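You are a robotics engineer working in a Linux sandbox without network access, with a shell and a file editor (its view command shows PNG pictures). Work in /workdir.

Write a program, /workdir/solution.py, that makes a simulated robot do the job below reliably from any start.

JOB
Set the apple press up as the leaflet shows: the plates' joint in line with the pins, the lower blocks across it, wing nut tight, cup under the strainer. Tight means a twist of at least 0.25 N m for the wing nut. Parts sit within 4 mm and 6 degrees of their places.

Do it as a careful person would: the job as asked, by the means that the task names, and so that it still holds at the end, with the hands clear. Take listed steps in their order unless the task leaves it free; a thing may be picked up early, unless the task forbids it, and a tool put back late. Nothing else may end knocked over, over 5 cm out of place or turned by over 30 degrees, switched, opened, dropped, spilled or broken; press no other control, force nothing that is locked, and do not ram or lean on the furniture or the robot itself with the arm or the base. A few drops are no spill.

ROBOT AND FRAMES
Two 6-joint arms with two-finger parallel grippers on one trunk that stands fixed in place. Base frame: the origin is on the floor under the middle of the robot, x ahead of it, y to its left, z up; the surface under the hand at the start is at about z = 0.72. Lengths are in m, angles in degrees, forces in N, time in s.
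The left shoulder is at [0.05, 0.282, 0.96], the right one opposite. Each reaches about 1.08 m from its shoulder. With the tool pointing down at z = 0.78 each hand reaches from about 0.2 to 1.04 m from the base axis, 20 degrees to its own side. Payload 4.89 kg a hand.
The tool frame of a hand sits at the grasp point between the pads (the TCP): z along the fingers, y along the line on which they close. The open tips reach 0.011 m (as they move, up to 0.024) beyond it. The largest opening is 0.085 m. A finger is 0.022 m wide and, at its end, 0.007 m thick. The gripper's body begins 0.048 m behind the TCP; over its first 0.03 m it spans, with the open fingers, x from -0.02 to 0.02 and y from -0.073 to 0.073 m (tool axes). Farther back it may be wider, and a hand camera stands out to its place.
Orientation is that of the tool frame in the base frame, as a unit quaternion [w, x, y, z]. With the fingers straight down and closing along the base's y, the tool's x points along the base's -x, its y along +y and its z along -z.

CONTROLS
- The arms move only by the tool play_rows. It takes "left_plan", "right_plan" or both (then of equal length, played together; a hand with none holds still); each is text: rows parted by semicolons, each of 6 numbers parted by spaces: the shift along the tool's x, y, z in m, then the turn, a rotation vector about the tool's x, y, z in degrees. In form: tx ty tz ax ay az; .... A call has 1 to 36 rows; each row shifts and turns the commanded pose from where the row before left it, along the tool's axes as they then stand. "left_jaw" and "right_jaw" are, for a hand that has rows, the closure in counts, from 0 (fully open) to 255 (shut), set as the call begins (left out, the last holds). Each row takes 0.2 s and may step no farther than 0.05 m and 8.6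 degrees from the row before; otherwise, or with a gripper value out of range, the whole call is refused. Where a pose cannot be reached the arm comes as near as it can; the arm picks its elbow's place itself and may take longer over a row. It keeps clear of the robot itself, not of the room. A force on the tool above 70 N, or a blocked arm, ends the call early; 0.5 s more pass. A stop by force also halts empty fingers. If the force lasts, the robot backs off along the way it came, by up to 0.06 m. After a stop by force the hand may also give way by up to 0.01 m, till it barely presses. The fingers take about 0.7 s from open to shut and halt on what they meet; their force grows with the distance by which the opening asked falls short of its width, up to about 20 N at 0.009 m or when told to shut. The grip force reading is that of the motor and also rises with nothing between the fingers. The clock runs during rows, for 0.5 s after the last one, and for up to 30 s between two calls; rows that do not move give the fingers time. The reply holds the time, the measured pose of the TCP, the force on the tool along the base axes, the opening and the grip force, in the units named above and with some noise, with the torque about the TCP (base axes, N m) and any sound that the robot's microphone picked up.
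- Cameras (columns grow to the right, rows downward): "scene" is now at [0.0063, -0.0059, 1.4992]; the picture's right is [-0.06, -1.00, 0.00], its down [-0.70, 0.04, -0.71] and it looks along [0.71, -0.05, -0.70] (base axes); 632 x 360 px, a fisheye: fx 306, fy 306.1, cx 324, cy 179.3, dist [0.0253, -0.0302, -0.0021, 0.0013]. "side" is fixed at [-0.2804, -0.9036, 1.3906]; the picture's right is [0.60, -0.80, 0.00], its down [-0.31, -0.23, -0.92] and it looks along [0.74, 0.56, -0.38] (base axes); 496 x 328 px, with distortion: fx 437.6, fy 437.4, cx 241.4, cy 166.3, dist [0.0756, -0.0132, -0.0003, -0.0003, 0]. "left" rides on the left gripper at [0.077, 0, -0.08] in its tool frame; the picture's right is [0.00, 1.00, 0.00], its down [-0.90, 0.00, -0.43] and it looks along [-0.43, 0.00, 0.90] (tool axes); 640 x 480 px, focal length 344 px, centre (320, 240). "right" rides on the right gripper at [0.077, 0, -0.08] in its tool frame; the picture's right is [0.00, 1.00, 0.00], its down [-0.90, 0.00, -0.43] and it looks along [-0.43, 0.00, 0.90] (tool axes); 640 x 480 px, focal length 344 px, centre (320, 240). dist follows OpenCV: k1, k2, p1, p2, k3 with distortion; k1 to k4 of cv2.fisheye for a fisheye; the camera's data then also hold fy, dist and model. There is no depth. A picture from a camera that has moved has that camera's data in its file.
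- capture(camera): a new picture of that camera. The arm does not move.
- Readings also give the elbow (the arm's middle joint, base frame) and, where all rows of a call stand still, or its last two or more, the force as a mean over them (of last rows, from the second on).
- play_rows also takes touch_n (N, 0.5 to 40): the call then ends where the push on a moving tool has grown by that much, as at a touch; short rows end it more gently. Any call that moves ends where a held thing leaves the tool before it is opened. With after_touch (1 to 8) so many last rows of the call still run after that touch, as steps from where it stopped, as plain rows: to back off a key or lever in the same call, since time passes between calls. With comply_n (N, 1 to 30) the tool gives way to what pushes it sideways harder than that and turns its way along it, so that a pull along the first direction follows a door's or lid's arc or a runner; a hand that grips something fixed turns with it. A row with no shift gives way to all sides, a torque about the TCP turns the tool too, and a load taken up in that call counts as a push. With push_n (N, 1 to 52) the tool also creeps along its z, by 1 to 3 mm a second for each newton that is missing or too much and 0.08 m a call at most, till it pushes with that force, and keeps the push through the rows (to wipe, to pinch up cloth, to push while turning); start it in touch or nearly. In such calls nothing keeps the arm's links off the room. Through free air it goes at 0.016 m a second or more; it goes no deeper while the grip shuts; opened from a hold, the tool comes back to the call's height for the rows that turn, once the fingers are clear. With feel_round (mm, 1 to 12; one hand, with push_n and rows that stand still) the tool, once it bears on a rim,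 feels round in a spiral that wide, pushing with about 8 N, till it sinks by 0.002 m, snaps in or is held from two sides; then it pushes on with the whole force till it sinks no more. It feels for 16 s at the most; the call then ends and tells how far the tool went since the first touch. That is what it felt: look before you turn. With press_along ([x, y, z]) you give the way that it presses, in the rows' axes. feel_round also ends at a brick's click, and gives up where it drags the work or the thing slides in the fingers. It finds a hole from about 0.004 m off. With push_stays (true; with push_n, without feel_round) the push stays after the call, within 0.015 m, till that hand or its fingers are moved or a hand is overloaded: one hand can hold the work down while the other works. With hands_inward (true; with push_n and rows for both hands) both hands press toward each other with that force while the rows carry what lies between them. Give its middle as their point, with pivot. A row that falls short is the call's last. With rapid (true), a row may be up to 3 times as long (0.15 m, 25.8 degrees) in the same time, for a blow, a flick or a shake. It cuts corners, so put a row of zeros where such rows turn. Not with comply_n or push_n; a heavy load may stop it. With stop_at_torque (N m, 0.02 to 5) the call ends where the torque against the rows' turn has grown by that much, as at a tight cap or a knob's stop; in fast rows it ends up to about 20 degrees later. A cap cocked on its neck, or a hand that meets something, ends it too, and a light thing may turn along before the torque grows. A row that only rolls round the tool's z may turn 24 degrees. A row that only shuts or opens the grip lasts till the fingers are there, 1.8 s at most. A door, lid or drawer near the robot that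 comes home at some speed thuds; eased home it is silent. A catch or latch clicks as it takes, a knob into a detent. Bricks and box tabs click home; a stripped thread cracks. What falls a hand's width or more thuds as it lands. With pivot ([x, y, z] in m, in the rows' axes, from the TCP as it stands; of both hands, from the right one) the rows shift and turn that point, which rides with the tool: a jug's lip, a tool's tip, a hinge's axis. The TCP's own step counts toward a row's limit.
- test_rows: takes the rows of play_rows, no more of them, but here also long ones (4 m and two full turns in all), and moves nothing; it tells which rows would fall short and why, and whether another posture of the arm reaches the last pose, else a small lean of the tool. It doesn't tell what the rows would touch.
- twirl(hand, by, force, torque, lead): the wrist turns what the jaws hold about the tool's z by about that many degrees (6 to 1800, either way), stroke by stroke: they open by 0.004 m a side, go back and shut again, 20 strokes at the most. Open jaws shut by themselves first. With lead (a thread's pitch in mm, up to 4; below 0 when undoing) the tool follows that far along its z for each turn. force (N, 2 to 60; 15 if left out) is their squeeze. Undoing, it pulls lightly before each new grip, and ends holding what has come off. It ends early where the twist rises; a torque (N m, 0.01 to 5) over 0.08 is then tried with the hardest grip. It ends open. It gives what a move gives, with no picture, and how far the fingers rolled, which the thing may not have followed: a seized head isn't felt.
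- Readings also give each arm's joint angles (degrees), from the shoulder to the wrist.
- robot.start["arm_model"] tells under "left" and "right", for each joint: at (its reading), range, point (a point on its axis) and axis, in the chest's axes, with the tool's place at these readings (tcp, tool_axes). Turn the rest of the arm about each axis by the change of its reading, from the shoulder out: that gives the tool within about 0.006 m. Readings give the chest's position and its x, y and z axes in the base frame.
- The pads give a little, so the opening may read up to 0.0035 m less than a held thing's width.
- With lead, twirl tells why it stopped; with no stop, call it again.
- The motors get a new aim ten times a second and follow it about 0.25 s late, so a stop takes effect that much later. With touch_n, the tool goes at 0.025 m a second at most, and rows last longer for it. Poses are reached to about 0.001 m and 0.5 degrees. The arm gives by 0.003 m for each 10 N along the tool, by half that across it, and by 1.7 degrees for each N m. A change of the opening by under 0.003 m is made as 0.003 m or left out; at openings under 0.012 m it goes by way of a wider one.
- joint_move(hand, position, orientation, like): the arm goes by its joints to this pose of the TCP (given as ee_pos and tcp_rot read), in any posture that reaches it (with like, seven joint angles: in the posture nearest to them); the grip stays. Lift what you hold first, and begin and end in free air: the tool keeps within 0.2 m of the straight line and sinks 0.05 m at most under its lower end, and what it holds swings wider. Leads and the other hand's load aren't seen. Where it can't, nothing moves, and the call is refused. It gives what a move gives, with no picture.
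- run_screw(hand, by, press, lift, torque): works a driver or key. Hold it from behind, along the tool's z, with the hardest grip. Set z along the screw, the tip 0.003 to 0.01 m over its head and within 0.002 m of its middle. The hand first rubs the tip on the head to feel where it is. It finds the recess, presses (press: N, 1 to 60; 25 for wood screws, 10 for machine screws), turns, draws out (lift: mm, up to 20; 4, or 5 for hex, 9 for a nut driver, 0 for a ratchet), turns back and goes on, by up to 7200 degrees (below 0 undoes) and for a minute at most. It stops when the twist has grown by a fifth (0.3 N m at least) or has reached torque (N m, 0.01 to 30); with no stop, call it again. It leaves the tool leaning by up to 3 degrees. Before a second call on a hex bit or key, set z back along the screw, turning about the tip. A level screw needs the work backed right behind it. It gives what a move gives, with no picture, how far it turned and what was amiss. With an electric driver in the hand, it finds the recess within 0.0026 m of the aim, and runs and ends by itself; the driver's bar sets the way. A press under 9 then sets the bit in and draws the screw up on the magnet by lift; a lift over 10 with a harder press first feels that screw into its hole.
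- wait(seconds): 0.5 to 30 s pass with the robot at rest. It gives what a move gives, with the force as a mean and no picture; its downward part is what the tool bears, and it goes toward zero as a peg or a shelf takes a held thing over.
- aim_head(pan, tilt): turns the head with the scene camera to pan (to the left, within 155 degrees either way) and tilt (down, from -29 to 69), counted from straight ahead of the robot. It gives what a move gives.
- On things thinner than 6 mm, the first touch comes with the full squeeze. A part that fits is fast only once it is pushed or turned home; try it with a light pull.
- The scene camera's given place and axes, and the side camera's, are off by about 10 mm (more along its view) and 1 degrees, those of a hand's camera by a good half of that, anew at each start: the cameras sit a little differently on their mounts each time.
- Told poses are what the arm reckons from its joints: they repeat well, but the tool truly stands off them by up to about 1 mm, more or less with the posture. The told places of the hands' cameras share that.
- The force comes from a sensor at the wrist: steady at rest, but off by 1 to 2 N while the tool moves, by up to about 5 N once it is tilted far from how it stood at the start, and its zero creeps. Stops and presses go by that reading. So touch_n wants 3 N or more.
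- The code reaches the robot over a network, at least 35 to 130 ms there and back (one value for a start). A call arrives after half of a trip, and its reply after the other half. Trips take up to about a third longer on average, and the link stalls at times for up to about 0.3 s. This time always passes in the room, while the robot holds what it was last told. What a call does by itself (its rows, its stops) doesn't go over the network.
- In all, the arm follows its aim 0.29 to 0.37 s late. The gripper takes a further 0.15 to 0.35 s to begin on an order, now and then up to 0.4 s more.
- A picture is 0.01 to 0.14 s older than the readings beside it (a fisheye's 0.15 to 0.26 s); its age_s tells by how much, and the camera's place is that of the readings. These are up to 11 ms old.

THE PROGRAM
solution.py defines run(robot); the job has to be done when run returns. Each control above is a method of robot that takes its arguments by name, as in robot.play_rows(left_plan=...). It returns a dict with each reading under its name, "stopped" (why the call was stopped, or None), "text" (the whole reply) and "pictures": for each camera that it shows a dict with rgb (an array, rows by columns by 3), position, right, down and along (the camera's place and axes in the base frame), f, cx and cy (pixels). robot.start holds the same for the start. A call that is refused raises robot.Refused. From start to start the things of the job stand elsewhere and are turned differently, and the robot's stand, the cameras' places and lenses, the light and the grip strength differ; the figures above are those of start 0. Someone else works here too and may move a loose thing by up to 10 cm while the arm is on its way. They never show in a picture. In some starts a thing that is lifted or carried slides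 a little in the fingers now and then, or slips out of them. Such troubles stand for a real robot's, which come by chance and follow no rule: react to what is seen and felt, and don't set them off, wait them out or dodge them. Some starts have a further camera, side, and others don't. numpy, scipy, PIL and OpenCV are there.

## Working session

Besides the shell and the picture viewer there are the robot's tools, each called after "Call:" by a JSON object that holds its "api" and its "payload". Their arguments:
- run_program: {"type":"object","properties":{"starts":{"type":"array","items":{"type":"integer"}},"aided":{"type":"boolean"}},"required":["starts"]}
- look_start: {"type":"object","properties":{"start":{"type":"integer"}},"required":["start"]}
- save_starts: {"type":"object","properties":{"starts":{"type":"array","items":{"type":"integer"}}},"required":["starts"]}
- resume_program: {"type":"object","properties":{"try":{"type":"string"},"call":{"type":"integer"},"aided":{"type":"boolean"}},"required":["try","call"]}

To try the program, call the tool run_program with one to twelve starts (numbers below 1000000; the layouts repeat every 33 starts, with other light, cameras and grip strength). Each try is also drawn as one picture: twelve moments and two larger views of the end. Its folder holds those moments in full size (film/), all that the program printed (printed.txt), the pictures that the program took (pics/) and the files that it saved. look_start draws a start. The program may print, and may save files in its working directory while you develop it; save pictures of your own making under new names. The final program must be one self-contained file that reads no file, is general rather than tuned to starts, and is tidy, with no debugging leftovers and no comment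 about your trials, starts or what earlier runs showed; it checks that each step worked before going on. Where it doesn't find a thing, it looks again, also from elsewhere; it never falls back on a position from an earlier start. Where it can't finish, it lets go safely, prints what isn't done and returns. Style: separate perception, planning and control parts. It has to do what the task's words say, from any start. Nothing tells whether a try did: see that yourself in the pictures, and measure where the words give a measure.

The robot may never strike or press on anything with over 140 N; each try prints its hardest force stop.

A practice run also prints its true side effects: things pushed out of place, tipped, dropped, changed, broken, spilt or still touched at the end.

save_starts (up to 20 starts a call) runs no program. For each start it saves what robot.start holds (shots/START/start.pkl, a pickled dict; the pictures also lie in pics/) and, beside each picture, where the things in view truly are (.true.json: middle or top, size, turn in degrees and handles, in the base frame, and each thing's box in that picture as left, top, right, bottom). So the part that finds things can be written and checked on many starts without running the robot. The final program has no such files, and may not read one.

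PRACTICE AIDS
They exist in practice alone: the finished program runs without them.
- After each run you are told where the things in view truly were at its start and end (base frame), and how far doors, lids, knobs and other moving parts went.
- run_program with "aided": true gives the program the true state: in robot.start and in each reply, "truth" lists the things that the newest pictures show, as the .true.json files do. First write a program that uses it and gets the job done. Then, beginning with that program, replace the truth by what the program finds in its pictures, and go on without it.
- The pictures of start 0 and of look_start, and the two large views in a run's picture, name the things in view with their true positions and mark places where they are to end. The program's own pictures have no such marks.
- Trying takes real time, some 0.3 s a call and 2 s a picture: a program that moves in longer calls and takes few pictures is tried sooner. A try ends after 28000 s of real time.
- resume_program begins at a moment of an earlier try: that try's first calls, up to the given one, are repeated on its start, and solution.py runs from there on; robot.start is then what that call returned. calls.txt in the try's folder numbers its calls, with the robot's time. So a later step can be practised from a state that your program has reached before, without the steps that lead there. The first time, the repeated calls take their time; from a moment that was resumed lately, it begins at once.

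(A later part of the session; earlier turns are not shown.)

```bash
cd /workdir; cat src/f_reach.py src/h_control.py
```

```text
# =============================================================================
# Planning: reach and clearance
# =============================================================================

POINTING_DOWN = np.diag([-1.0, 1.0, -1.0])
ROOM_LOW, ROOM_HIGH = np.array([-0.76, -2.0]), np.array([2.0, 0.53])  # where the arms may be, in the press's frame
TRUNK = [box("unknown", (-0.15, 0.17), (-0.52, 0.52), (0, 0.99), 0)], np.eye(4)


def tool_pose(place, yaw=0.0, pitch=0.0):
    """A tool pointing down with its camera behind it as seen along yaw, tipped forward by pitch."""
    return pose(place, turn((0, 0, yaw)) @ turn((0, -pitch, 0)) @ POINTING_DOWN)


def tip_pose(tip, yaw, pitch, gap):
    """The tool pose that brings the middle between the finger tips to a point."""
    return tool_pose(tip, yaw, pitch) @ pose((0, 0, -tip_reach(gap)))


def yaw_and_tilt(tool):
    """A tool's turn about the vertical, and the rotation vector of what remains."""
    rotation = tool[:3, :3] @ POINTING_DOWN
    _, _, z, w = Rotation.from_matrix(rotation).as_quat()
    yaw = wrapped(2 * np.degrees(np.arctan2(z, w)))
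    return yaw, turn_of(turn((0, 0, -yaw)) @ rotation)


def gripper_cloud(gap, cramped=False):
    """Points on the gripper in the tool's frame; the fourth column is the room that each needs, less if cramped."""
    side, tip, knuckle = gap / 2, tip_reach(gap), 0.0634 + gap / 8

    def bar(half_width, a, b, count, room):
        stations = np.linspace(a, b, count)
        return [(x, s * y, z, room) for x in np.linspace(-half_width, half_width, 3) for y, z in stations for s in (1, -1)]

    pads = lattice(np.linspace(-0.011, 0.011, 5), (side, side + 0.007, -side, -side - 0.007),
                   tip - np.array([0, 0.008, 0.02, 0.0375]), [0.001])
    cloud = np.vstack([
        pads,
        bar(0.009, (side + 0.0135, tip - 0.0065), (side + 0.0135, tip - 0.042), 4, 0.0015),
        bar(0.0135, (side + 0.02, tip - 0.042), (side + 0.032, tip - 0.048), 2, 0.003),
        bar(0.017, (side + 0.036, tip - 0.056), (knuckle, -0.075), 4, 0.005),
        bar(0.017, (knuckle - 0.002, -0.09), (0.045, -0.1), 3, 0.005),
        bar(0.0195, (side + 0.002, tip - 0.046), (0.004, -0.05), 4, 0.003),
        [(*(r * heading(a)), z, 0.008) for r, z in ((0.0375, -0.095), (0.0375, -0.12), (0.04, -0.15), (0.042, -0.18))
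         for a in range(0, 360, 30)],
        lattice((-0.057, -0.04), (-0.017, 0, 0.017), (-0.125, -0.105, -0.085), [0.006]),
        lattice((0.05, 0.066, 0.082, 0.099), (-0.02, 0, 0.02), (-0.119, -0.1, -0.08), [0.006])])
    if cramped:
        cloud[:, 3] = np.minimum(cloud[:, 3], 0.002)
    return cloud


def load_cloud(shape, held):
    """Points on a held thing, in the tool's frame."""
    points = carry(held, outline_of(shape))
    return np.c_[points, np.full(len(points), 0.001)]


def spread_out(tools, cloud):
    """A cloud at each of several tool poses."""
    points = np.einsum("nij,mj->nmi", tools[:, :3, :3], cloud[:, :3]) + tools[:, None, :3, 3]
    return np.concatenate([points, np.broadcast_to(cloud[:, 3:], (len(tools), len(cloud), 1))], axis=2)


class Kinematics:
    """One arm in its elbow-up posture."""

    UPPER, FORE = 0.425, 0.392

    def __init__(self, model, chest):
        points, axes, tcp = np.array(model["point"]), np.array(model["axis"]), np.array(model["tcp"])
        self.base = np.array(chest) + points[0]
        self.sense = float(np.sign(axes[0, 2]))
        self.offset = float((points[5] - points[0]) @ axes[1])
        self.wrist = float((points[5] - tcp) @ axes[5]) * self.sense
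        self.hand = float((tcp - points[5]) @ np.array(model["tool_axes"])[:, 2])

    def swing(self, tools):
        wrist = tools[:, :2, 3] - self.hand * tools[:, :2, 2] - self.base[:2]
        return bearing(wrist) - np.degrees(np.arcsin(np.clip(self.offset / np.linalg.norm(wrist, axis=1), -1, 1)))

    def solve(self, tools):
        """For tool poses: the strain of each (infinite if out of reach), the wrist's roll, and balls along the arm."""
        wrist = tools[:, :3, 3] - self.hand * tools[:, :3, 2] - self.base
        swing, flat = self.swing(tools), np.zeros(len(tools))
        ahead, left = np.c_[heading(swing), flat], np.c_[heading(swing + 90), flat]
        link = unit(np.cross(tools[:, :3, 2], left))
        knuckle = wrist - self.wrist * link
        out, rise = (knuckle * ahead).sum(1), knuckle[:, 2]
        cosine = np.clip((out ** 2 + rise ** 2 - self.UPPER ** 2 - self.FORE ** 2) / (2 * self.UPPER * self.FORE), -1, 1)
        bend = np.degrees(np.arccos(cosine))
        lift = np.arctan2(out, rise) - np.arctan2(self.FORE * np.sqrt(1 - cosine ** 2), self.UPPER + self.FORE * cosine)
        roll = np.degrees(np.arctan2((tools[:, :3, 1] * link).sum(1), -(tools[:, :3, 0] * link).sum(1)))
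        sideways = np.abs((tools[:, :3, 2] * left).sum(1))
        reached = (bend > 14) & (bend < 146) & (np.abs(roll) < 168) & (sideways < 0.85) & (out > 0.08) & (lift > -1.0)
        strain = (np.maximum(36 - bend, 0) / 14) ** 2 + (np.maximum(bend - 130, 0) / 12) ** 2 + 0.6 * (roll / 130) ** 2
        elbow = self.UPPER * (np.sin(lift)[:, None] * ahead + np.outer(np.cos(lift), (0, 0, 1)))
        forearm_end = knuckle - 0.95 * self.offset * left
        chain = [elbow + share * (forearm_end - elbow) for share in np.linspace(0, 1, 10)]
        chain += [(forearm_end + knuckle) / 2, knuckle, (knuckle + wrist) / 2, wrist, wrist + 0.04 * tools[:, :3, 2]]
        chain += [share * elbow + self.offset * left for share in (0.6, 0.8, 1.0)]
        balls = np.stack(chain, 1) + self.base
        return np.where(reached, strain, np.inf), roll, np.concatenate([balls, np.full((*balls.shape[:2], 1), 0.066)], 2)


def home_pose(kinematics, press):
    """Where an arm waits: drawn in, high, and turned aside from the press as far as the walls allow."""
    angles = bearing(press[:2, 3]) - kinematics.sense * np.array([40, 30, 20, 10, 0])
    homes = np.array([tool_pose((*(kinematics.base[:2] + 0.35 * heading(angle)), TABLE_HEIGHT + 0.39),
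                                angle - 22 * kinematics.sense) for angle in angles])
    clear = Obstacles(press, []).clearance(kinematics.solve(homes)[2] + (0, 0, 0, 0.04)) > 0
    return homes[clear.argmax() if clear.any() else -1]


def resting_body(kinematics, tool):
    """The room that a waiting arm takes up."""
    balls = kinematics.solve(tool[None])[2][0, :, :3]
    return [Round("unknown", 0.11, z - 0.11, z + 0.11, at=(x, y), spacing=0)
            for x, y, z in [*balls[:-3:3], *balls[-3:], carry(tool, (0, 0, -0.08))]], np.eye(4)


class Obstacles:
    """The table, the walls and some bodies."""

    FAR = 0.012

    def __init__(self, press, bodies):
        self.press, self.floor, self.bodies = press, press[2, 3], bodies
        self.boxes = [carry(at, corners_of(shape)) for shape, at in bodies]
        self.boxes = [(corners.min(0), corners.max(0)) for corners in self.boxes]

    def clearance(self, clouds):
        """The least room left around each of several clouds, up to FAR."""
        points, room = clouds[..., :3].reshape(-1, 3), clouds[..., 3].ravel()
        level = carry(inverse(self.press), points)
        walls = np.minimum(level[:, :2] - ROOM_LOW, ROOM_HIGH - level[:, :2]).min(1)
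        gaps = np.minimum(walls, level[:, 2] + np.where(room <= 0.001, 0.0002, 0)) - room
        gaps[(room <= 0.0015) & (gaps > 0)] = self.FAR
        for body, (low, high) in zip(self.bodies, self.boxes):
            near = np.flatnonzero(np.maximum(low - points, points - high).max(1) < room + self.FAR)
            if len(near):
                gaps[near] = np.minimum(gaps[near], distance_to(body, points[near]) - room[near])
        return np.minimum(gaps.reshape(len(clouds), -1).min(1), self.FAR)

    @cached_property
    def relief(self):
        """A map of the heights that a travelling hand has to stay over."""
        area = Area(self.press, (-0.9, -0.6), (0.9, 0.7), 0.005)
        points = area.points()
        heights = np.full(len(points), self.floor)
        for body, (low, high) in zip(self.bodies, self.boxes):
            near = np.flatnonzero(np.maximum(low - points, points - high)[:, :2].max(1) < 0.005)
            if len(near):
                heights[near] = np.fmax(heights[near], top_of([body], points[near])[0])
        heights = heights.reshape(area.size[::-1]).astype(np.float32)
        return area, [cv2.dilate(heights, cv2.getStructuringElement(cv2.MORPH_ELLIPSE, (n, n))) for n in (9, 27)]

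    def shortfall(self, clouds, least):
        """How far each cloud has to rise to pass over everything, and over the least height."""
        area, (fine, coarse) = self.relief
        cells = np.round(carry(inverse(area.frame), clouds[..., :3])[..., :2] / area.cell).astype(int)
        columns, rows = np.clip(cells, 0, np.array(area.size) - 1).transpose(2, 0, 1)
        room = clouds[..., 3]
        ground = np.where(room > 0.03, coarse[rows, columns], fine[rows, columns])
        return (np.maximum(ground + 0.012, self.floor + least) + room - clouds[..., 2]).max(1)


def sweep_between(kinematics, start, end, bow):
    """Poses from start to end on an arc round the shoulder, bowed inward, with the wrist within its range."""
    ends = np.array([start, end])
    offsets = ends[:, :2, 3] - kinematics.base[:2]
    swings, (yaws, tilts) = kinematics.swing(ends), zip(*map(yaw_and_tilt, ends))
    values = np.c_[np.linalg.norm(offsets, axis=1), bearing(offsets), ends[:, 2, 3],
                   swings + wrapped(np.array(yaws) - swings), np.array(tilts)]
    change = np.abs(values[1] - values[0])
    count = int(max((length(end[:3, 3] - start[:3, 3]) + 2 * bow) / 0.02, length(change[3:]) / 6)) + 2
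    poses = []
    for share in np.linspace(0, 1, count):
        out, angle, z, yaw, *tilt = values[0] + share * (values[1] - values[0])
        place = kinematics.base[:2] + (out - bow * np.sin(np.pi * share) ** 0.7) * heading(angle)
        poses.append(pose((*place, z), turn((0, 0, yaw)) @ turn(tilt) @ POINTING_DOWN))
    return np.array(poses)


def plan_travel(kinematics, obstacles, start, end, cloud, least, stay_low=False):
    """Poses from start to end over the obstacles and at least so high over the table, or None."""
    best, least_cost = None, np.inf
    for bow in (0, 0.06, 0.14, 0.24):
        tools = sweep_between(kinematics, start, end, bow)
        steps = np.linalg.norm(np.diff(tools[:, :2, 3], axis=0), axis=1)
        run = np.r_[0, np.cumsum(steps)]
        if stay_low:
            tools[1:-1, 2, 3] = min(start[2, 3], end[2, 3])
        for _ in range(3):
            clouds = np.concatenate([spread_out(tools, cloud), kinematics.solve(tools)[2]], axis=1)
            needed = tools[:, 2, 3] + np.maximum(obstacles.shortfall(clouds, least), 0)
            needed = (needed - 2.0 * np.abs(run[:, None] - run)).max(1)
            tools[:, 2, 3] = np.minimum(np.maximum.accumulate(needed), np.maximum.accumulate(needed[::-1])[::-1])
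        strain, roll, balls = kinematics.solve(tools)
        cost = run[-1] + 2 * tools[:, 2, 3].max() + 0.02 * strain.max()
        if cost < least_cost and np.abs(np.diff(roll)).max() < 40:
            if obstacles.clearance(np.concatenate([spread_out(tools, cloud), balls], axis=1)).min() > 0:
                best, least_cost = tools, cost
                if tools[:, 2, 3].max() <= max(tools[0, 2, 3], tools[-1, 2, 3]):
                    break
    return None if best is None else [best[0], best[0], *best[1:-1:1 if stay_low else 2], best[-1], best[-1], end]


# =============================================================================
# Control: the arms
# =============================================================================


class Mishap(Exception):
    """Something did not go as planned; the step may be tried again."""


class Slipped(Mishap):
    """The held part has left the fingers."""


class Hopeless(Exception):
    """Trying again would not help."""


class Link:
    """The robot with its latest readings."""

    def __init__(self, robot):
        self.robot, self.reading = robot, robot.start
        self.arms = [Arm(self, hand) for hand in ("left", "right")]
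        self.head = Lens()

    def call(self, name, **arguments):
        try:
            self.reading = getattr(self.robot, name)(**arguments)
        except self.robot.Refused as refusal:
            raise Mishap(f"{name} was refused: {refusal}") from refusal
        return self.reading["stopped"]

    def rest(self, seconds=0.5):
        self.call("wait", seconds=seconds)

    def picture(self, camera):
        return self.robot.capture(camera=camera)["pictures"][camera]

    def overview(self):
        return View(self.picture("scene"), self.head)


def row_between(a, b):
    step = inverse(a) @ b
    return " ".join(f"{value:.5f}" for value in (*step[:3, 3], *turn_of(step)))


class Arm:
    """One arm with its gripper and camera."""

    def __init__(self, link, hand):
        self.link, self.hand, self.lens = link, hand, Lens()
        self.kinematics = Kinematics(link.reading["arm_model"][hand], link.reading["chest position"])
        self.aim = self.tool  # the commanded pose
        self.holding = 0.0  # the width of what is in the fingers

    @property
    def partner(self):
        return next(arm for arm in self.link.arms if arm is not self)

    def read(self, name):
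        return np.array(self.link.reading[f"{self.hand}_{name}"])

    @property
    def tool(self):
        rotation = Rotation.from_quat(np.roll(self.read("tcp_rot"), -1)).as_matrix()
        return self.lens.drift @ pose(self.read("ee_pos"), rotation)

    @property
    def gap(self):
        return float(self.read("finger_gap"))

    def twist(self, centre):
        """The moment on the resting tool about an upright axis."""
        lever, force = self.tool[:2, 3] - centre, self.read("mean force")
        return float(lever[0] * force[1] - lever[1] * force[0] + self.read("wrist_torque")[2])

    def play(self, poses, gap=None, **options):
        """Plays one row to each pose. Returns whether a touch ended it."""
        if gap is not None:
            options[f"{self.hand}_jaw"] = int(np.clip(round((WIDEST - gap) / 0.000333), 0, 255))
        for first in range(0, len(poses), 36):
            some = poses[first:first + 36]
            options[f"{self.hand}_plan"] = "; ".join(map(row_between, [self.aim, *some], some))
            stopped = self.link.call("play_rows", **options)
            self.aim = self.tool if stopped or "push_n" in options else some[-1]
            if self.holding and (self.gap < self.holding - 0.007 or "left the tool" in (stopped or "")):
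                self.holding = 0.0
                raise Slipped("the part has slipped out of the fingers")
            if stopped and "touch_n" not in options and "push_n" not in options:
                raise Mishap(stopped)
            if stopped:
                return True
        return False

    def rows_through(self, poses, step):
        rows = []
        for a, b in zip([self.aim, *poses], poses):
            count = int(max(length(b[:3, 3] - a[:3, 3]) / step, length(turn_of(inverse(a) @ b)) / 8)) + 1
            rows += [blend(a, b, (k + 1) / count) for k in range(count)]
        return rows

    def move(self, poses, gap=None, step=0.04):
        """Moves through free air, and makes sure that it has arrived."""
        self.play(self.rows_through(poses, step), gap)
        for tolerance in (0.002, 0.004):
            if length(self.tool[:3, 3] - poses[-1][:3, 3]) < tolerance and length(turn_of(inverse(self.tool) @ poses[-1])) < 2:
                return
            self.correct(poses[-1])
        raise Mishap(f"the {self.hand} arm fell short")

    def correct(self, target):
        """Lets the arm settle, then takes out what it stands off a pose."""
        self.link.rest()
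        self.aim = self.tool
        self.play(self.rows_through([target], 0.02))

    def feel(self, poses, force=5.0, step=0.004):
        """Moves slowly till the end or a touch. Returns whether it touched."""
        return self.play(self.rows_through(poses, step), touch_n=force)

    def set_gap(self, gap):
        self.holding, gap = 0.0, min(gap, WIDEST)
        for _ in range(3):
            self.play([self.aim] * 2, gap)
            if self.gap > gap - 0.002 and self.gap < gap + 0.003:
                return

    def grip(self, width):
        """Shuts the jaws. Returns whether something of that width is in them."""
        for _ in range(3):
            with suppress(Mishap):
                self.play([self.aim] * 3, 0.0)
            if self.read("grip_force") > 10:
                break
        self.holding = width if abs(self.gap - width) < 0.004 else 0.0
        return bool(self.holding)

    def look(self):
        self.link.rest()
        return View(self.link.picture(self.hand), self.lens, self.gap)
```

```bash
cd /workdir; head -c 29000 src/g_plans.py
```

```text
# =============================================================================
# Planning: seats, holds, carries and views
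# =============================================================================

WIDTHS = {"pin": 0.015, "plate": 0.014, "block": 0.022, "disc": 0.038, "washer": 0.034, "nut": 0.032,
          "strainer": 0.043, "cup": 0.055}
GRIP_HEIGHTS = {  # how far down the fingers come beside a part; the usual height first
    "pin": (0.054, 0.0565), "plate": (0.016, 0.020), "block": (0.008, 0.012), "disc": (0.0078, 0.0105),
    "washer": (0.0018,), "nut": (0.005, 0.0125), "strainer": (0.0138,), "cup": (0.016, 0.025)}
WING_SPAN = 0.078  # the width of a nut that lies on its side
OPENING, RELEASE = 0.013, 0.007  # how much wider than a thing the jaws are to take it, and to let it go
HOVER, LIFT, RETREAT = 0.07, 0.04, 0.055
THREAD_START, NUT_HOME = 0.2425, 0.230  # the heights of the nut's foot as it takes the thread, and when it is tight
THREAD_STROKE = 70  # how far the holding hand starts it
CRANK_RADIUS, WING_LEAD = 0.033, 25  # where the fingers push a wing, and how far it then is ahead of them


@dataclass(eq=False)
class Seat:
    """Where a part is to go. Each way is a list of offsets that lead to it, all in the press's frame."""
    name: str
    kind: str
    at: np.ndarray
    ways: list
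    period: float = 0  # the turn after which the part sits just as well; 0 for any
    slack: float = 0  # the part is let go so far above the seat
    leeway: float = 0.006  # a part that touches less than so far above that point has gone in
    stroke: float = 0  # the part is then turned so far clockwise
    threaded: bool = False  # a hole or the screw keeps the part in line
    covered: bool = False  # the hand has to leave the way it came
    final: bool = True

    def miss(self, press, at):
        """How far a part at a pose is from the seat, as a share of what the job allows."""
        off = inverse(variant_like(press @ self.at, at, self.period)) @ at
        middle = middle_of(SHAPES[self.kind])
        shift = (carry(off, middle) - middle) * ((0.6, 0.6, 0.8) if self.threaded else 1)
        return max(length(shift) / 0.004, length(turn_of(off)) / 6)


def from_outside(angle, out, rise):
    return [[(*(out * heading(angle)), rise + 0.012), (0, 0, rise)]]


def from_sides(angle, aside, out, rise):
    """Ways that ask for less reach than the one from outside."""
    return [[(*(out * heading(angle) + aside * heading(angle + side)), rise + 0.012), (*(out * heading(angle)), rise), (0, 0, rise)]
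            for side in (90, -90)]


def on_screw(name, kind, z, **more):
    ways = [[(0, 0, SCREW_TOP + 0.018 - z), (0, 0, SCREW_TOP + 0.004 - z)]]
    return Seat(name, kind, upright(z=z), ways, leeway=max(THREAD_START - 0.004 - z, 0.0028), threaded=True, **more)


def stopover(part):
    """How a part is put down on the way. An upturned strainer is let go leaning, so that it tips onto its side."""
    if part.kind == "strainer" and lean_of(part.at) > 120:
        return Rest.tipped(part.kind, (0, 74, 0))
    return OVERTURNED["pin"][0] if part.kind == "pin" else UPRIGHT[part.kind]


def on_table(kind, at, period):
    return Seat(f"the {kind} on a free spot", kind, at, [[(0, 0, HOVER), (0, 0, 0.016)]], period and 360,
                leeway=HOVER, final=False)


STEPS = [  # in the leaflet's order
    [Seat(f"the pin {side} the spout", "pin", upright(x, 0, 0.105), [[(0, 0, 0.076), (0, 0, 0.056)]],
          slack=0.005, leeway=0.004, threaded=True)
     for side, x in (("by", LUG_OFFSET), ("opposite", -LUG_OFFSET))],
    [Seat(f"the {side} half plate", "plate", upright(0, 0, 0.145, yaw),
          from_outside(yaw + 90, 0.035, 0.03) + from_sides(yaw + 90, 0.1, 0.011, 0.031), 360)
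     for side, yaw in (("rear", 0), ("front", 180))],
    [Seat(f"the {side} lower block", "block", upright(*(0.033 * heading(a)), 0.159, 90), from_outside(a, 0.025, 0.024), 180)
     for side, a in (("right", 0), ("left", 180))],
    [Seat(f"the {side} upper block", "block", upright(*(0.033 * heading(a)), 0.181, 0),
          from_outside(a, 0.025, 0.012) + from_sides(a, 0.08, 0, 0.008), 180)
     for side, a in (("rear", 90), ("front", 270))],
    [on_screw("the pressure disc", "disc", 0.203)],
    [on_screw("the washer", "washer", 0.221)],
    [on_screw("the wing nut", "nut", THREAD_START, stroke=THREAD_STROKE)],
    [Seat("the strainer", "strainer", upright(RING_OFFSET, 0, 0.0685), from_outside(0, 0.025, 0.034))],
    [Seat("the cup", "cup", upright(RING_OFFSET, 0, 0.012),
          [[(*(0.085 * heading(a)), 0.028), (*(0.07 * heading(a)), 0.0035), (0, 0, 0.0035)] for a in (-75, -50, -25, 0, 25, 50)],
          covered=True)],
]


@dataclass
class Hold:
    """How the tool stands in a part's frame while it holds the part."""
    tool: np.ndarray
    contact: np.ndarray
    cost: float
    width: float
    cramped: bool = False

    @property
    def gap(self):
        """The opening with which the hand comes down."""
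        return min(self.width + (RELEASE if self.cramped else OPENING), WIDEST)


def hold_from_above(width, place, yaw, pitch, lead, cost=0.0, cramped=False):
    """A hold with the fingers down to a place; if they lean, their tips are so much ahead of it."""
    ahead = place[:2] + lead * np.clip(pitch / 25, -1, 1) * heading(yaw)
    tip = (*ahead, place[2] + 0.011 * abs(np.sin(np.radians(pitch))))
    cost += (pitch / (32 if pitch > 0 or cramped else 22)) ** 2
    return Hold(tip_pose(tip, yaw, pitch, width), np.add(place, (0, 0, 0.005)), cost, width, cramped)


def righting_holds(part):
    """The holds for a part that lies so that none of its usual ones is open; else None."""
    if part.kind == "nut" and lean_of(part.at) > 60:
        yaw = bearing(part.at[2, :2])
        return [hold_from_above(WING_SPAN, (0, 0, 0.004), yaw, pitch, 0.006, cramped=True)
                for pitch in range(-60, 61, 5)]
    if part.kind == "strainer" and lean_of(part.at) > 120:
        flip = pose((0, 0, 0.021), (180, 0, 0))
        holds = [hold_from_above(WIDTHS[part.kind], (0, 0, 0.0015), yaw, pitch, 0.002, cramped=True)
                 for yaw in (0, 180) for pitch in range(-44, 65, 4)]
        return [replace(hold, tool=flip @ hold.tool, contact=carry(flip, hold.contact)) for hold in holds]
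    return None


@cache
def holds_of(kind, cramped=False):
    """The ways to hold a kind of part, but for those that follow from its symmetry.

    The set for cramped places is finer, leans farther, and comes down with a narrower opening.
    """
    width = WIDTHS[kind]

    def hold(x, y, lowest, yaw, pitch, lead=0.007, cost=0.0):
        return hold_from_above(width, (x, y, lowest), yaw, pitch, lead, cost, cramped)

    def lying(x, z, pitch, cost):
        return Hold(tip_pose((x, 0, z), 0, pitch, width), np.array([0, 0, 0.058]), cost, width, cramped)

    pitches = range(-60, 61, 6) if cramped else (-25, -12, 0, 10, 20, 30, 40, 48)
    heights = GRIP_HEIGHTS[kind] if cramped or kind in ("pin", "cup") else GRIP_HEIGHTS[kind][:1]
    yaws = (0, 5, 10) if cramped else (0,)
    if kind == "pin":
        holds = [hold(0, 0, z, yaw, pitch, cost=120 * (z - heights[0])) for z in heights for yaw in yaws for pitch in pitches]
        holds += [lying(x, z, pitch, (pitch / 32) ** 2)
                  for x, z, pitch in ((-0.002, 0.052, 42), (-0.001, 0.0525, 52), (0.0005, 0.054, 62))]
        more = [lying(x - 0.011 * abs(np.sin(np.radians(lean))), 0.058 + along + 0.006 * np.clip(lean / 30, -1, 1),
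                      85 + lean, (lean / 32) ** 2 + 50 * abs(along) - 200 * (x - 0.0048))
                for x in (0.0048, 0.002) for lean in range(-56, 57, 8) for along in (-0.006, 0, 0.006) if cramped]
        return holds + more + [replace(hold, tool=hold.tool @ upright(yaw=180)) for hold in more]
    if kind == "plate":
        return [hold(0, KNOB_OFFSET, z, yaw + step, pitch, 0.005)
                for z in heights for yaw in yaws for step in range(0, 360, 15) for pitch in (*pitches, 55)]
    if kind == "block":
        return [hold(x, 0, z, 0, pitch, 0, 0.6 * (x / 0.03) ** 2) for z in heights for x in np.arange(-0.033, 0.034, 0.0055)
                for pitch in (*pitches, 55) if abs(x - 0.008 * np.tan(np.radians(pitch))) < 0.0345]
    if kind == "cup":
        return [hold(0, 0, z, yaw, pitch, 0.009, -0.5 * (pitch / 32) ** 2)
                for z in heights for yaw in yaws for pitch in (*pitches, 56) if cramped or pitch >= 0]
    if kind == "nut" and cramped:
        yaws = (-15, 0, 15)
    return [hold(0, 0, z, yaw, pitch) for z in heights for yaw in yaws for pitch in pitches]


def tools_of(holds):
    return np.array([hold.tool for hold in holds])


def variants(at, period):
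    """The poses that are as good as one, for a thing that is the same after a turn about its own axis."""
    return np.array([at @ upright(yaw=yaw) for yaw in np.arange(0, 360, period or 15)])


def variant_like(at, other, period):
    """The variant of a pose that is most like another pose."""
    yaw = yaw_of(inverse(at) @ other)
    return at @ upright(yaw=yaw - wrapped(yaw, period) if period else yaw)


def stations(seat, press, goal, way):
    """The poses that a part takes along a way to its goal, in the base frame."""
    return [shifted(goal, *(press[:3, :3] @ offset)) for offset in [*way, (0, 0, seat.slack)]]


@dataclass
class Carry:
    """How an arm takes a part to a seat. source and goal are poses of the part."""
    arm: object
    part: Part
    hold: Hold
    source: np.ndarray
    seat: Seat
    goal: np.ndarray
    way: list
    cost: float
    gripped: np.ndarray = None  # the pose of the part in the tool's frame, as the fingers shut on it
    held: np.ndarray = None  # that pose as it is reckoned now

    def route(self, press):
        """The poses of the tool along the way."""
        return [at @ inverse(self.held) for at in stations(self.seat, press, self.goal, self.way)]

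    def way_out(self, press, tool):
        """The poses by which the empty hand leaves the seat."""
        return self.route(press)[-2::-1] if self.seat.covered else [tool @ pose((0, 0, -RETREAT))]


@dataclass
class Crank:
    """How an arm's shut fingers go round the screw behind a wing of the nut. Turns count clockwise from the start."""
    arm: object
    nut: np.ndarray  # the pose of the nut at the start
    home: float  # the height at which it is due to tighten
    yaw: float
    pitch: float

    @property
    def centre(self):
        return self.nut[:2, 3]

    @property
    def start(self):
        """The bearing from the screw at which the fingers come down: midway between the wings, on the near side."""
        return self.yaw + 180 + wrapped(yaw_of(self.nut) + 90 - self.yaw, 180)

    @property
    def travel(self):
        return 360 * (self.nut[2, 3] - self.home) / THREAD_PITCH

    def nut_at(self, turned):
        spun = turned - 90 + WING_LEAD
        return shifted(self.nut @ upright(yaw=-spun), z=-min(spun, self.travel) / 360 * THREAD_PITCH)

    def tool(self, turned, rise=0.0):
        place = self.centre + CRANK_RADIUS * heading(self.start - turned)
        return tip_pose((*place, self.nut_at(turned)[2, 3] + 0.0192 + rise), self.yaw, self.pitch, 0)

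    def turn(self, tool):
        """How far a tool has gone round, but for whole turns."""
        return self.start - bearing(carry(tool, (0, 0, tip_reach(0)))[:2] - self.centre)


class Planner:
    """Chooses among arms, holds and ways by what the scene leaves free."""

    def __init__(self, scene, arms):
        self.scene, self.arms = scene, arms
        self.homes = {arm: home_pose(arm.kinematics, scene.press) for arm in arms}

    def robot(self, arm):
        """The rest of the robot. While one arm moves, the other one is at home, unless it holds something."""
        other = arm.partner
        return [TRUNK, resting_body(other.kinematics, other.aim if other.holding else self.homes[other])]

    def obstacles(self, arm, but=None):
        return Obstacles(self.scene.press, self.scene.bodies(but) + self.robot(arm))

    def headroom(self, but=None):
        """How high over the table a hand travels, since the loose things may have been moved."""
        tops = [carry(part.at, corners_of(SHAPES[part.kind]))[:, 2].max() - self.scene.floor
                for part in self.scene.loose() if part is not but]
        return min(max([0.035, *tops]), 0.07) + 0.012

    def travel(self, arm, start, end, gap, part=None, held=None):
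        """A path for a hand that is empty or holds a part; None if there is none."""
        obstacles = self.obstacles(arm, part)
        for cramped in (False, True):
            more = gripper_cloud(arm.gap, cramped) if part is None else load_cloud(SHAPES[part.kind], held)
            path = plan_travel(arm.kinematics, obstacles, start, end, np.vstack([gripper_cloud(gap, cramped), more]),
                               0.075 if part is None else self.headroom(part), stay_low=part is not None)
            if path is not None:
                return path
        return None

    @staticmethod
    def costs(arm, tools, cloud=None, obstacles=None):
        """The cost of each of many sequences of tool poses: strain and lack of room. Without obstacles, strain alone."""
        flat = tools.reshape(-1, 4, 4)
        strain, roll, balls = arm.kinematics.solve(flat)
        costs = strain.reshape(tools.shape[:-2]).max(-1)
        costs[np.ptp(roll.reshape(tools.shape[:-2]), axis=-1) > 150] = np.inf
        if obstacles is not None:
            count, reached = tools.shape[-3], np.flatnonzero(np.isfinite(costs))
            for some in np.array_split(reached, len(reached) // 60 + 1) if len(reached) else []:
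                rows = (some[:, None] * count + np.arange(count)).ravel()
                clouds = np.concatenate([spread_out(flat[rows], cloud), balls[rows]], axis=1)
                room = obstacles.clearance(clouds).reshape(-1, count).min(1)
                costs.flat[some] += np.where(room > 0, 1.5 * (1 - room / obstacles.FAR) ** 2, np.inf)
        return costs

    def pick_costs(self, arm, sources, holds, obstacles):
        """Costs by source and hold."""
        grasps = sources[:, None] @ tools_of(holds)
        tools = np.array([pose((0, 0, z)) for z in (0, 0.025, HOVER)]) @ grasps[:, :, None]
        steep = np.where(grasps[..., 2, 2] < -0.45, 0, np.inf)
        cloud = gripper_cloud(holds[0].gap, holds[0].cramped)
        return self.costs(arm, tools, cloud, obstacles) + steep + [hold.cost for hold in holds]

    def still_free(self, plan):
        """Whether the hand can still come down on the part of a carry."""
        obstacles = self.obstacles(plan.arm, plan.part)
        tools = np.array([shifted(plan.source @ plan.hold.tool, z=z) for z in (0, 0.025, HOVER)])
        return np.isfinite(self.costs(plan.arm, tools[None], gripper_cloud(plan.hold.gap, True), obstacles)[0])

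    def cramped_holds(self, part):
        """The best of the finer holds by which either arm can take a part."""
        holds, sources, chosen = holds_of(part.kind, cramped=True), variants(part.at, PERIODS.get(part.kind, 0)), set()
        for arm in self.arms:
            costs = self.pick_costs(arm, sources, holds, self.obstacles(arm, part)).min(0)
            chosen.update(k for k in np.argsort(costs)[:30] if np.isfinite(costs[k]))
        return [holds[k] for k in sorted(chosen)]

    def place_options(self, arm, seat, holds, obstacles):
        """For each of some holds, the least cost at a seat; with its goal and way."""
        tools, cloud = tools_of(holds), gripper_cloud(min(holds[0].width + RELEASE, WIDEST))
        options = [(goal, way) for goal in variants(self.scene.press @ seat.at, seat.period) for way in seat.ways]
        costs = []
        for goal, way in options:
            route = stations(seat, self.scene.press, goal, way)
            route += [blend(*route[:2], 0.5), *(goal @ upright(yaw=-share * seat.stroke) for share in (0.5, 1) if seat.stroke)]
            paths = np.array(route) @ tools[:, None]
            if seat.covered:
                outward = unit(self.scene.press[:2, :2] @ way[0][:2])
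                extra = np.where(unit(paths[:, 0, :2, 0]) @ outward < 0.97, np.inf, 0)
            else:
                last = goal @ upright(yaw=-seat.stroke) @ tools
                paths = np.concatenate([paths, (last @ pose((0, 0, -RETREAT)))[:, None]], axis=1)
                extra = 0.2 * (len(way) - 2)
            costs.append(self.costs(arm, paths, cloud, obstacles) + extra)
        costs = np.array(costs)
        return [(costs[best, k], *options[best]) for k, best in enumerate(costs.argmin(0))]

    def direct(self, parts, seats, holds):
        """The carries that take one of some parts of a kind straight to one of some seats, the best first."""
        tools, found = tools_of(holds), []
        for arm in self.arms:
            obstacles = self.obstacles(arm, parts[0] if len(parts) == 1 else None)
            places = [self.place_options(arm, seat, holds, obstacles) for seat in seats]
            for part in parts:
                sources = variants(part.at, PERIODS.get(part.kind, 0))
                picks = self.pick_costs(arm, sources, holds, self.obstacles(arm, part))
                picks += 0.1 * np.linalg.norm((sources[:, None] @ tools)[..., :3, :3] - arm.aim[:3, :3], axis=(2, 3))
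                for seat, options in zip(seats, places):
                    for k, (cost, goal, way) in enumerate(options):
                        cost += picks[:, k].min() + 0.3 * apart(arm.aim, part.at)
                        if np.isfinite(cost):
                            found.append(Carry(arm, part, holds[k], sources[picks[:, k].argmin()], seat, goal, way, cost))
        return sorted(found, key=lambda option: option.cost)

    def passable(self, option):
        """Whether there is a path to the part, and with it to the start of its way."""
        arm, part, hold = option.arm, option.part, option.hold
        grasp = option.source @ hold.tool
        entry = stations(option.seat, self.scene.press, option.goal, option.way)[0] @ hold.tool
        return (self.travel(arm, shifted(grasp, z=LIFT), entry, hold.width, part, inverse(hold.tool)) is not None
                and self.travel(arm, arm.aim, shifted(grasp, z=HOVER), hold.gap) is not None)

    def free_spots(self, near, but=None):
        """Places on the table with room all round, in the press's frame; those that suit some points best first."""
        press = self.scene.press
        spots = lattice(np.arange(-0.44, 0.5, 0.03), np.arange(-0.27, 0.2, 0.03), [0.008])
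        points = carry(press, spots)
        room = np.min([distance_to(body, points) for body in self.scene.bodies(but)], axis=0)
        room = np.minimum(room, np.linalg.norm(spots[:, :2], axis=1) - 0.12)
        costs = sum(np.abs(np.linalg.norm(points[:, :2] - base[:2], axis=1) - 0.66) for base in near)
        costs = costs + 0.3 * np.linalg.norm(spots[:, :2], axis=1) + 3 * np.maximum(0.11 - room, 0)
        chosen = []
        for k in np.argsort(costs):
            if room[k] > 0.075 and all(length(spots[k] - other) > 0.07 for other in chosen):
                chosen.append(spots[k])
        return [upright(x, y) for x, y, _ in chosen[:5]]

    def staged(self, part, seats, holds):
        """The carries that take a part to a free spot from which it can go on to a seat, the best first."""
        kind, press, found = part.kind, self.scene.press, []
        usual, rest, period = holds_of(kind), stopover(part).at, stopover(part).period
        sources = variants(part.at, PERIODS.get(kind, 0))
        picks = {arm: self.pick_costs(arm, sources, holds, self.obstacles(arm, part)) for arm in self.arms}
        places = {arm: np.min([[cost for cost, _, _ in self.place_options(arm, seat, usual, self.obstacles(arm, part))]
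                               for seat in seats], axis=0) for arm in self.arms}
        for first, second in itertools.product(self.arms, repeat=2):
            if np.isinf(picks[first].min()) or np.isinf(places[second].min()):
                continue
            for spot in self.free_spots([first.kinematics.base, second.kinematics.base], part):
                goals = variants(press @ spot, 0) @ rest
                there = self.pick_costs(first, goals, holds, None) + picks[first].min(0) - [hold.cost for hold in holds]
                onward = (self.pick_costs(second, goals, usual, None) + places[second]).min(1)
                onward = np.tile(onward.reshape(-1, period // 15 or 1).min(0), 360 // (period or 15))
                total = there + onward[:, None] + 0.5 * length(spot[:2, 3])
                for turned, k in zip(*np.unravel_index(np.argsort(total, axis=None)[:6], total.shape)):
                    seat = on_table(kind, inverse(press) @ goals[turned], period)
                    cost, goal, way = self.place_options(first, seat, [holds[k]], self.obstacles(first, part))[0]
                    source = sources[picks[first][:, k].argmin()]
                    if np.isfinite(total[turned, k] + cost):
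                        found.append(Carry(first, part, holds[k], source, seat, goal, way, total[turned, k] + cost + 2.0))
        return sorted(found, key=lambda option: option.cost)

    def landings(self, arm, kind):
        """Seats on free spots of the table, for a part that has to be put down."""
        return [on_table(kind, spot @ upright(yaw=yaw) @ rest.at, rest.period)
                for spot in self.free_spots([arm.kinematics.base])[:3]
                for rest in (UPRIGHT[kind], *OVERTURNED.get(kind, [])[:kind == "pin"])
                for yaw in range(0, 360 if rest.period else 1, 30)]

    def best_carry(self, parts, seats, holds):
        best = next(filter(self.passable, self.direct(parts, seats, holds)[:25]), None)
        if best is None or (best.cost > 4.0 and parts[0].kind != "pin"):
            options = [option for part in parts for option in self.staged(part, seats, holds)
                       if best is None or option.cost < best.cost]
            return next(filter(self.passable, sorted(options, key=lambda option: option.cost)[:25]), best)
        return best

    def next_carry(self, parts, seats):
        """The best way to bring one of some parts to one of some seats, or nearer to it; None if there is none."""
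        if holds := righting_holds(parts[0]):
            return next(filter(self.passable, self.staged(parts[0], seats, holds)[:25]), None)
        best = self.best_carry(parts, seats, holds_of(parts[0].kind))
        for part in parts:
            if best is None and (holds := self.cramped_holds(part)):
                best = self.best_carry([part], seats, holds)
        return best

    def strokes(self, arm, part, way):
        """The ways in which shut fingers can drag a part by a level vector: their costs, and where they set down."""
        spots = carry(part.at, middle_of(SHAPES[part.kind])) + np.outer((0, 0.013, 0.033), unit(way))
        spots[:, 2] = top_of([part.body], spots)[0]
        out = bearing(spots[0] - arm.kinematics.base)
        tools = [tip_pose(spot + (*(0.01 * np.cos(np.radians(pitch)) * heading(out + yaw) * np.sign(pitch)),
                                  0.003 + 0.011 * np.sin(np.radians(abs(pitch)))), out + yaw, pitch, 0)
                 for spot in spots[np.isfinite(spots[:, 2])]
                 for yaw, pitch in lattice(range(-180, 180, 15), (-50, -35, 0, 20, 35, 50))]
        offsets = [(0, 0, HOVER), (0, 0, 0.03), (0, 0, 0), way / 2, way, way + (0, 0, 0.03), way + (0, 0, HOVER)]
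        paths = np.array([[shifted(tool, *offset) for offset in offsets] for tool in tools]).reshape(-1, len(offsets), 4, 4)
        costs = self.costs(arm, paths, gripper_cloud(0), self.obstacles(arm, part)) if tools else []
        return [(cost + 3 * (1 + tool[2, 2]), tool) for cost, tool in zip(costs, tools) if np.isfinite(cost)]

    def drag(self, part):
        """How to drag a part to where a hand can take it: an arm, where it sets down, and a level vector; or None."""
        holds, cloud = holds_of(part.kind, cramped=part.kind == "pin"), load_cloud(SHAPES[part.kind], np.eye(4))
        obstacles, found = {arm: self.obstacles(arm, part) for arm in self.arms}, []
        for distance, angle in lattice((0.04, 0.08), range(0, 360, 20)):
            way = np.array([*(distance * heading(angle)), 0])
            places = np.array([shifted(part.at, *(share * way + (0, 0, 0.003))) for share in np.linspace(0.2, 1.2, 6)])
            level = carry(inverse(self.scene.press), places[-1, :3, 3])[:2]
            inland = np.minimum(level - WORK_LOW, WORK_HIGH - level).min() > 0.1
            if inland and obstacles[self.arms[0]].clearance(spread_out(places, cloud)).min() > 0:
                sources = variants(shifted(part.at, *way), PERIODS.get(part.kind, 0))
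                pick = min(self.pick_costs(arm, sources, holds, obstacles[arm]).min() for arm in self.arms)
                found += [(cost + pick, arm, tool, way) for arm in self.arms if np.isfinite(pick)
                          for cost, tool in self.strokes(arm, part, way)]
        found.sort(key=lambda option: option[0])
        return next(((arm, tool, way) for _, arm, tool, way in found[:30]
                     if self.travel(arm, arm.aim, shifted(tool, z=HOVER), 0) is not None), None)

    def reroute(self, plan, seats):
        """Suits a carry to how its part now lies in the hand. It stays as it is while that works, else it gets the
        best way to one of some seats. Returns whether there is any."""
        same = replace(plan.seat, at=inverse(self.scene.press) @ plan.goal, ways=[plan.way], period=360)
        holds, obstacles = [replace(plan.hold, tool=inverse(plan.held))], self.obstacles(plan.arm)
        if plan.seat in seats and np.isfinite(self.place_options(plan.arm, same, holds, obstacles)[0][0]):
            return True
        options = [(*self.place_options(plan.arm, seat, holds, obstacles)[0], seat) for seat in seats]
        cost, *best = min(options, key=lambda option: option[0], default=(np.inf,))
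        if np.isfinite(cost):
            plan.goal, plan.way, plan.seat = best
        return bool(np.isfinite(cost))

    def side_view(self, arm, body, across, hiding, keenness=1):
        """A path to where a hand's camera shows a body well, and much along a direction; None if there is none."""
        middle, points = carry(body[1], middle_of(body[0])), carry(body[1], outline_of(body[0]))
        options = lattice(range(0, 360, 15), (0, 15, 30, 45), (0.19, 0.25, 0.32, 0.4))
        cameras = np.array([pose(middle, (tool_pose(middle, yaw, pitch) @ CAMERA_IN_TOOL)[:3, :3]) @ pose((0, 0, -away))
                            for yaw, pitch, away in options])
        tools = cameras @ inverse(CAMERA_IN_TOOL)
        costs = self.costs(arm, tools[:, None], gripper_cloud(WIDEST) + (0, 0, 0, 0.015), self.obstacles(arm))
        gains = np.abs(cameras[:, :3, 2] @ across) ** keenness * 0.4 / (0.2 + options[:, 2]) - 0.1 * costs
        for k in np.flatnonzero(gains > 0):
            rays = points - cameras[k, :3, 3]
            gains[k] *= np.mean(cast(cameras[k, :3, 3], unit(rays), hiding)[0] > np.linalg.norm(rays, axis=1) - 0.004) + 0.1
        paths = (self.travel(arm, arm.aim, tools[k], WIDEST) for k in np.argsort(-gains)[:12] if gains[k] > 0.1)
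        return next(filter(None, paths), None)

    def crank(self, arm, nut):
        """The best way for an arm to crank the nut; None if it has none."""
        centre, out = self.scene.press[:2, 3], bearing(self.scene.press[:2, 3] - arm.kinematics.base[:2])
        options = lattice(out + np.array([-30, 0, 30]), (0, 10, 18, 26))
        tips = [(*(centre + CRANK_RADIUS * heading(a)), self.scene.floor + z)
                for a in range(0, 360, 60) for z in (NUT_HOME + 0.018, THREAD_START + 0.042)]
        tools = np.array([[tip_pose(tip, yaw, pitch, 0) for tip in tips] for yaw, pitch in options])
        costs = self.costs(arm, tools, gripper_cloud(0), self.obstacles(arm, nut)) + (options[:, 1] / 25) ** 2
        best = Crank(arm, nut.at, self.scene.floor + NUT_HOME, *options[costs.argmin()])
        return best if np.isfinite(costs.min()) else None


class Lookout:
    """Chooses the poses from which an arm's camera looks over the table."""

    def __init__(self, arm, planner):
        base, press = arm.kinematics.base, planner.scene.press
        places = carry(press, lattice(np.arange(-0.5, 0.6, 0.07), np.arange(-0.42, 0.3, 0.07), (0.32, 0.39)))
        places = places[np.abs(np.linalg.norm(places[:, :2] - base[:2], axis=1) - 0.66) < 0.3]
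        tools = np.array([tool_pose(place, bearing(place - base) + yaw, pitch)
                          for place in places for yaw in (-90, -45, 0, 45, 90) for pitch in (-20, 0, 18)])
        costs = Planner.costs(arm, tools[:, None])
        tools = tools[costs < 1.5]
        clouds = np.concatenate([spread_out(tools, gripper_cloud(0.085)[::7])
```

```bash
cd /workdir; tail -c +29001 src/g_plans.py; cat src/i_scout.py
```

```text
, arm.kinematics.solve(tools)[2]], axis=1)
        self.tools = tools[Obstacles(press, planner.robot(arm)).clearance(clouds) >= Obstacles.FAR]
        self.cameras = self.tools @ CAMERA_IN_TOOL
        self.used = []

    def quality(self, cameras, points, hiding=None):
        """How well each camera shows each point, from 0 to 1."""
        offsets = points - cameras[:, None, :3, 3]
        x, y, z = np.einsum("nji,npj->inp", cameras[:, :3, :3], offsets)
        framed = (np.abs(x) < 0.82 * z) & (np.abs(y) < 0.6 * z) & ((y < 0.12 * z) | (np.abs(x) < 0.24 * z))
        reach = np.linalg.norm(offsets, axis=2)
        quality = framed * np.clip((-offsets[..., 2] / reach - 0.5) / 0.28, 0, 1) * np.clip((0.85 - reach) / 0.3, 0, 1)
        for row, camera, rays, ends in zip(quality, cameras, offsets, reach) if hiding else []:
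            row *= cast(camera[:3, 3], unit(rays), hiding)[0] > ends
        return quality

    def best(self, points, wanted, hiding):
        """The gain, the tool pose and the qualities of the view that adds most to what is wanted of some points."""
        novelty = np.ones(len(self.tools))
        for tool in self.used:
            difference = (np.linalg.norm((self.cameras - tool @ CAMERA_IN_TOOL)[:, :3, 3], axis=1) / 0.22
                          + np.linalg.norm((self.tools - tool)[:, :3, :3], axis=(1, 2)) / 5)
            novelty = np.minimum(novelty, np.clip(difference, 0, 1))
        some = np.flatnonzero(wanted > 0.05)
        some = some[::len(some) // 150 + 1]

        def gains(indices, hiding):
            quality = self.quality(self.cameras[indices], points[some], hiding)
            return np.minimum(quality, wanted[some]).sum(1) * novelty[indices] / max(len(some), 1)

        indices = np.argsort(-gains(np.arange(len(self.tools)), None))[:400:2]
        exact = gains(indices, hiding)
        best = indices[exact.argmax()]
        return exact.max(), self.tools[best], self.quality(self.cameras[best:best + 1], points, hiding)[0]


# =============================================================================
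# Control: moving about and looking
# =============================================================================

HEAD_POSES = [(0, 45), (35, 45), (-35, 45), (0, 30), (70, 45), (-70, 45)]
PRESS_MARKS = np.array([  # points that a view of the press should show
    (0, 0, 0.25), (LUG_OFFSET + 0.008, 0, 0.16), (-LUG_OFFSET - 0.008, 0, 0.16), (RING_OFFSET, 0, 0.085),
    (0, 0.07, 0.17), (0, -0.07, 0.17), (0.19, 0.1, 0.015), (0.19, -0.1, 0.015), (-0.1, -0.1, 0.015)])
CATCHES = np.array([  # points of the press on which a falling part may come to rest
    *[(*(out * heading(angle)), z) for out, z in ((0.04, 0.165), (0.092, 0.105)) for angle in range(30, 360, 60)],
    *lattice((-0.09, 0, 0.12, 0.18), (-0.09, 0.09), [0.032]), (0.17, 0, 0.032)])


class Scout:
    """Moves the arms about the scene, one at a time, and keeps the scene up to date through their cameras."""

    def __init__(self, link):
        self.link, self.arms = link, link.arms
        self.scene = Scene(self.spot_press())
        self.planner = Planner(self.scene, self.arms)
        self.lookouts = {arm: Lookout(arm, self.planner) for arm in self.arms}

    def spot_press(self):
        score, press = find_press([View(self.link.reading["pictures"]["scene"], self.link.head)])
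        for pan, tilt in HEAD_POSES:
            if score > PRESS_SCORE:
                break
            self.link.call("aim_head", pan=pan, tilt=tilt)
            self.link.rest()
            score, press = find_press([self.link.overview()])
        if score <= PRESS_SCORE:
            raise Mishap("the press was not found")
        return press

    def go(self, arm, target, gap=WIDEST):
        """Brings an empty hand to a pose, after sending the other one home."""
        self.park(arm.partner)
        self.travel(arm, target, gap)

    def park(self, arm):
        if length(arm.aim[:3, 3] - self.planner.homes[arm][:3, 3]) > 0.01:
            self.travel(arm, self.planner.homes[arm], WIDEST)

    def travel(self, arm, target, gap):
        """Moves an empty hand straight to a pose, or else up and by way of its home."""
        path = self.planner.travel(arm, arm.aim, target, gap)
        if path is None:
            above, home = at_height(arm.aim, max(arm.aim[2, 3], TABLE_HEIGHT + 0.33)), self.planner.homes[arm]
            legs = [self.planner.travel(arm, start, end, gap) for start, end in ((above, home), (home, target))]
            if any(leg is None for leg in legs):
                raise Mishap(f"the {arm.hand} arm has no way there")
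            if arm.feel([above], 8, 0.01):
                raise Mishap(f"the {arm.hand} hand cannot rise")
            path = legs[0] + legs[1]
        arm.move(path, gap)

    def survey(self, arm, points, wanted, limit):
        """Takes views until some points have been shown as well as wanted. Lessens wanted by what was seen."""
        views, enough = [], 0.04 * wanted.sum()
        while len(views) < limit and wanted.sum() > enough:
            gain, tool, quality = self.lookouts[arm].best(points, wanted, self.scene.fixtures())
            if gain < 0.06:
                break
            self.lookouts[arm].used.append(tool)
            self.go(arm, tool)
            views.append(arm.look())
            wanted -= np.minimum(quality, wanted)
        return views

    def view_along(self, arm, direction, body, hiding, keenness=1):
        """A close view of a body, much along a direction, in a list; empty if the arm can get none."""
        path = self.planner.side_view(arm, body, direction, hiding, keenness)
        if path is None:
            return []
        arm.move(path, WIDEST)
        return [anchor(arm.look(), self.scene.press, [*hiding, body])]

    def second_view(self, arm, first, body, but=None):
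        """A view of a body across the line of sight of a first one, in a list; empty if the arm can get none."""
        hiding = self.scene.bodies(but) + (first.fingers() if arm.partner.holding else [])
        return self.view_along(arm, first.tool[:3, 1], body, hiding)

    def table_points(self):
        """Points all over the free table top."""
        axes = [np.arange(low + 0.04, high, 0.04) for low, high in zip(WORK_LOW, WORK_HIGH)]
        points = carry(self.scene.press, lattice(*axes, [0.015]))
        return points[np.min([distance_to(body, points) for body in self.scene.fixtures()], axis=0) > 0.02]

    def take_stock(self):
        """Looks over the table with both hands, calibrates their cameras, and finds the press and the parts."""
        scene, views = self.scene, []
        for arm in self.arms:
            self.park(arm)
        score, leaflet = find_leaflet([self.link.overview()], scene.press)
        scene.leaflet = leaflet if score > LEAFLET_SCORE else None
        points = self.table_points()
        distances = {arm: np.linalg.norm(points - arm.kinematics.base, axis=1) for arm in self.arms}
        for arm in sorted(self.arms, key=lambda arm: -apart(self.planner.homes[arm], scene.press)):
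            own = self.survey(arm, points, 1.4 * (distances[arm] <= np.minimum(*distances.values())), 6)
            press = self.calibrate(arm, own)
            if views:
                arm.lens.drift = scene.press @ inverse(press)
                arm.aim = arm.lens.drift @ arm.aim
            else:
                scene.press = press
            views += own
        scene.leaflet = max((score, leaflet), find_leaflet(views, scene.press), key=lambda found: found[0])[1]
        scene.detect(views, scene.whole_table())

    def calibrate(self, arm, views):
        """Adds views of the press to those of an arm until its camera is calibrated.

        Returns the pose of the press as that arm reckons it.
        """
        for _ in range(3):
            views += self.survey(arm, carry(self.scene.press, PRESS_MARKS), np.full(len(PRESS_MARKS), 9.0), 3)
            if not views:
                break
            arm.lens.white = np.median([table_colour(view.rgb) for view in views], axis=0)
            calibrate_by_pads(views[-1])
            _, press = find_press(views, self.scene.press)
            if showing := views_of(views, (FRAME, press), [], 6):
                press, fit = calibrate_by_press(showing, press)
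                if fit.support > 0.4:
                    return press
        raise Mishap(f"the {arm.hand} camera could not be calibrated")

    def recheck(self, arm, part):
        """Looks at a part and its neighbours from where the hand is, and makes sure that the part has not been moved."""
        scene, views, before = self.scene, [arm.look()], part.at
        scene.detect(views, scene.table_around(before[:3, 3], 0.2), scene.in_view(views, before[:3, 3], 0.14))
        if part.at is None and part.steady:
            part.at, part.steady = before, False
        if part.at is None or apart(part.at, before) > 0.006 or lean_of(inverse(before) @ part.at) > 20:
            scene.refuted.append((part.kind, before))
            raise Mishap(f"the {part.kind} has been moved")

    def search(self, part, likely=()):
        """Looks for a missing part: round where it was last, and then ever farther away. Returns the views."""
        scene, views = self.scene, []
        if not part.searches:
            for lookout in self.lookouts.values():
                lookout.used.clear()
        part.searches += 1
        last = scene.press[:3, 3] if part.last is None else part.last
        origin = part.fell_from if part.fallen else last
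        spots = np.vstack([self.table_points(), carry(scene.press, CATCHES)[:None if part.fallen else 0]])
        for centre, reach, limit in ((last, 0.21 if part.last is None else 0.13, 2), (origin, 0.3, 4), (origin, 2.0, 5)):
            points = spots[np.linalg.norm(spots[:, :2] - centre[:2], axis=1) < reach]
            wanted, new = np.full(len(points), 1.5), []
            for arm in sorted(self.arms, key=lambda arm: length(arm.kinematics.base - centre)):
                if wanted.sum() > 0.3 * len(points):
                    new += self.survey(arm, points, wanted, limit)
            views += new
            if new:
                area = scene.table_around(centre, reach + 0.1) if reach < 1 else scene.whole_table()
                guesses = [*likely, *scene.seeds_aloft(views, part)] if part.fallen else []
                scene.detect(views, area, scene.in_view(views, centre, 0.2), [(part.kind, at) for at in guesses])
            if part.at is not None and part.fallen:
                views += self.examine(part)
            if part.at is not None:
                break
        return views

    def examine(self, part):
        """Looks closely from two sides how a fallen part lies, and whether it is there at all. Returns the views."""
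        scene, views, at = self.scene, [], part.at
        arm = min(self.arms, key=lambda arm: length(arm.kinematics.base - at[:3, 3]))
        self.park(arm.partner)
        for angle in bearing(at[:2, 3] - arm.kinematics.base[:2]) + np.array([-50, 50]):
            views += self.view_along(arm, unit(np.r_[heading(angle), -1.3]), part.body, scene.bodies(part), 8)
        if len(views) == 2:
            part.lose()
            guesses = [(part.kind, guess) for guess in (at, *scene.seeds_aloft(views, part))]
            scene.detect(views, scene.table_around(at[:3, 3], 0.12), guesses=guesses)
        if part.at is None:
            scene.refuted.append((part.kind, at))
        return views
```

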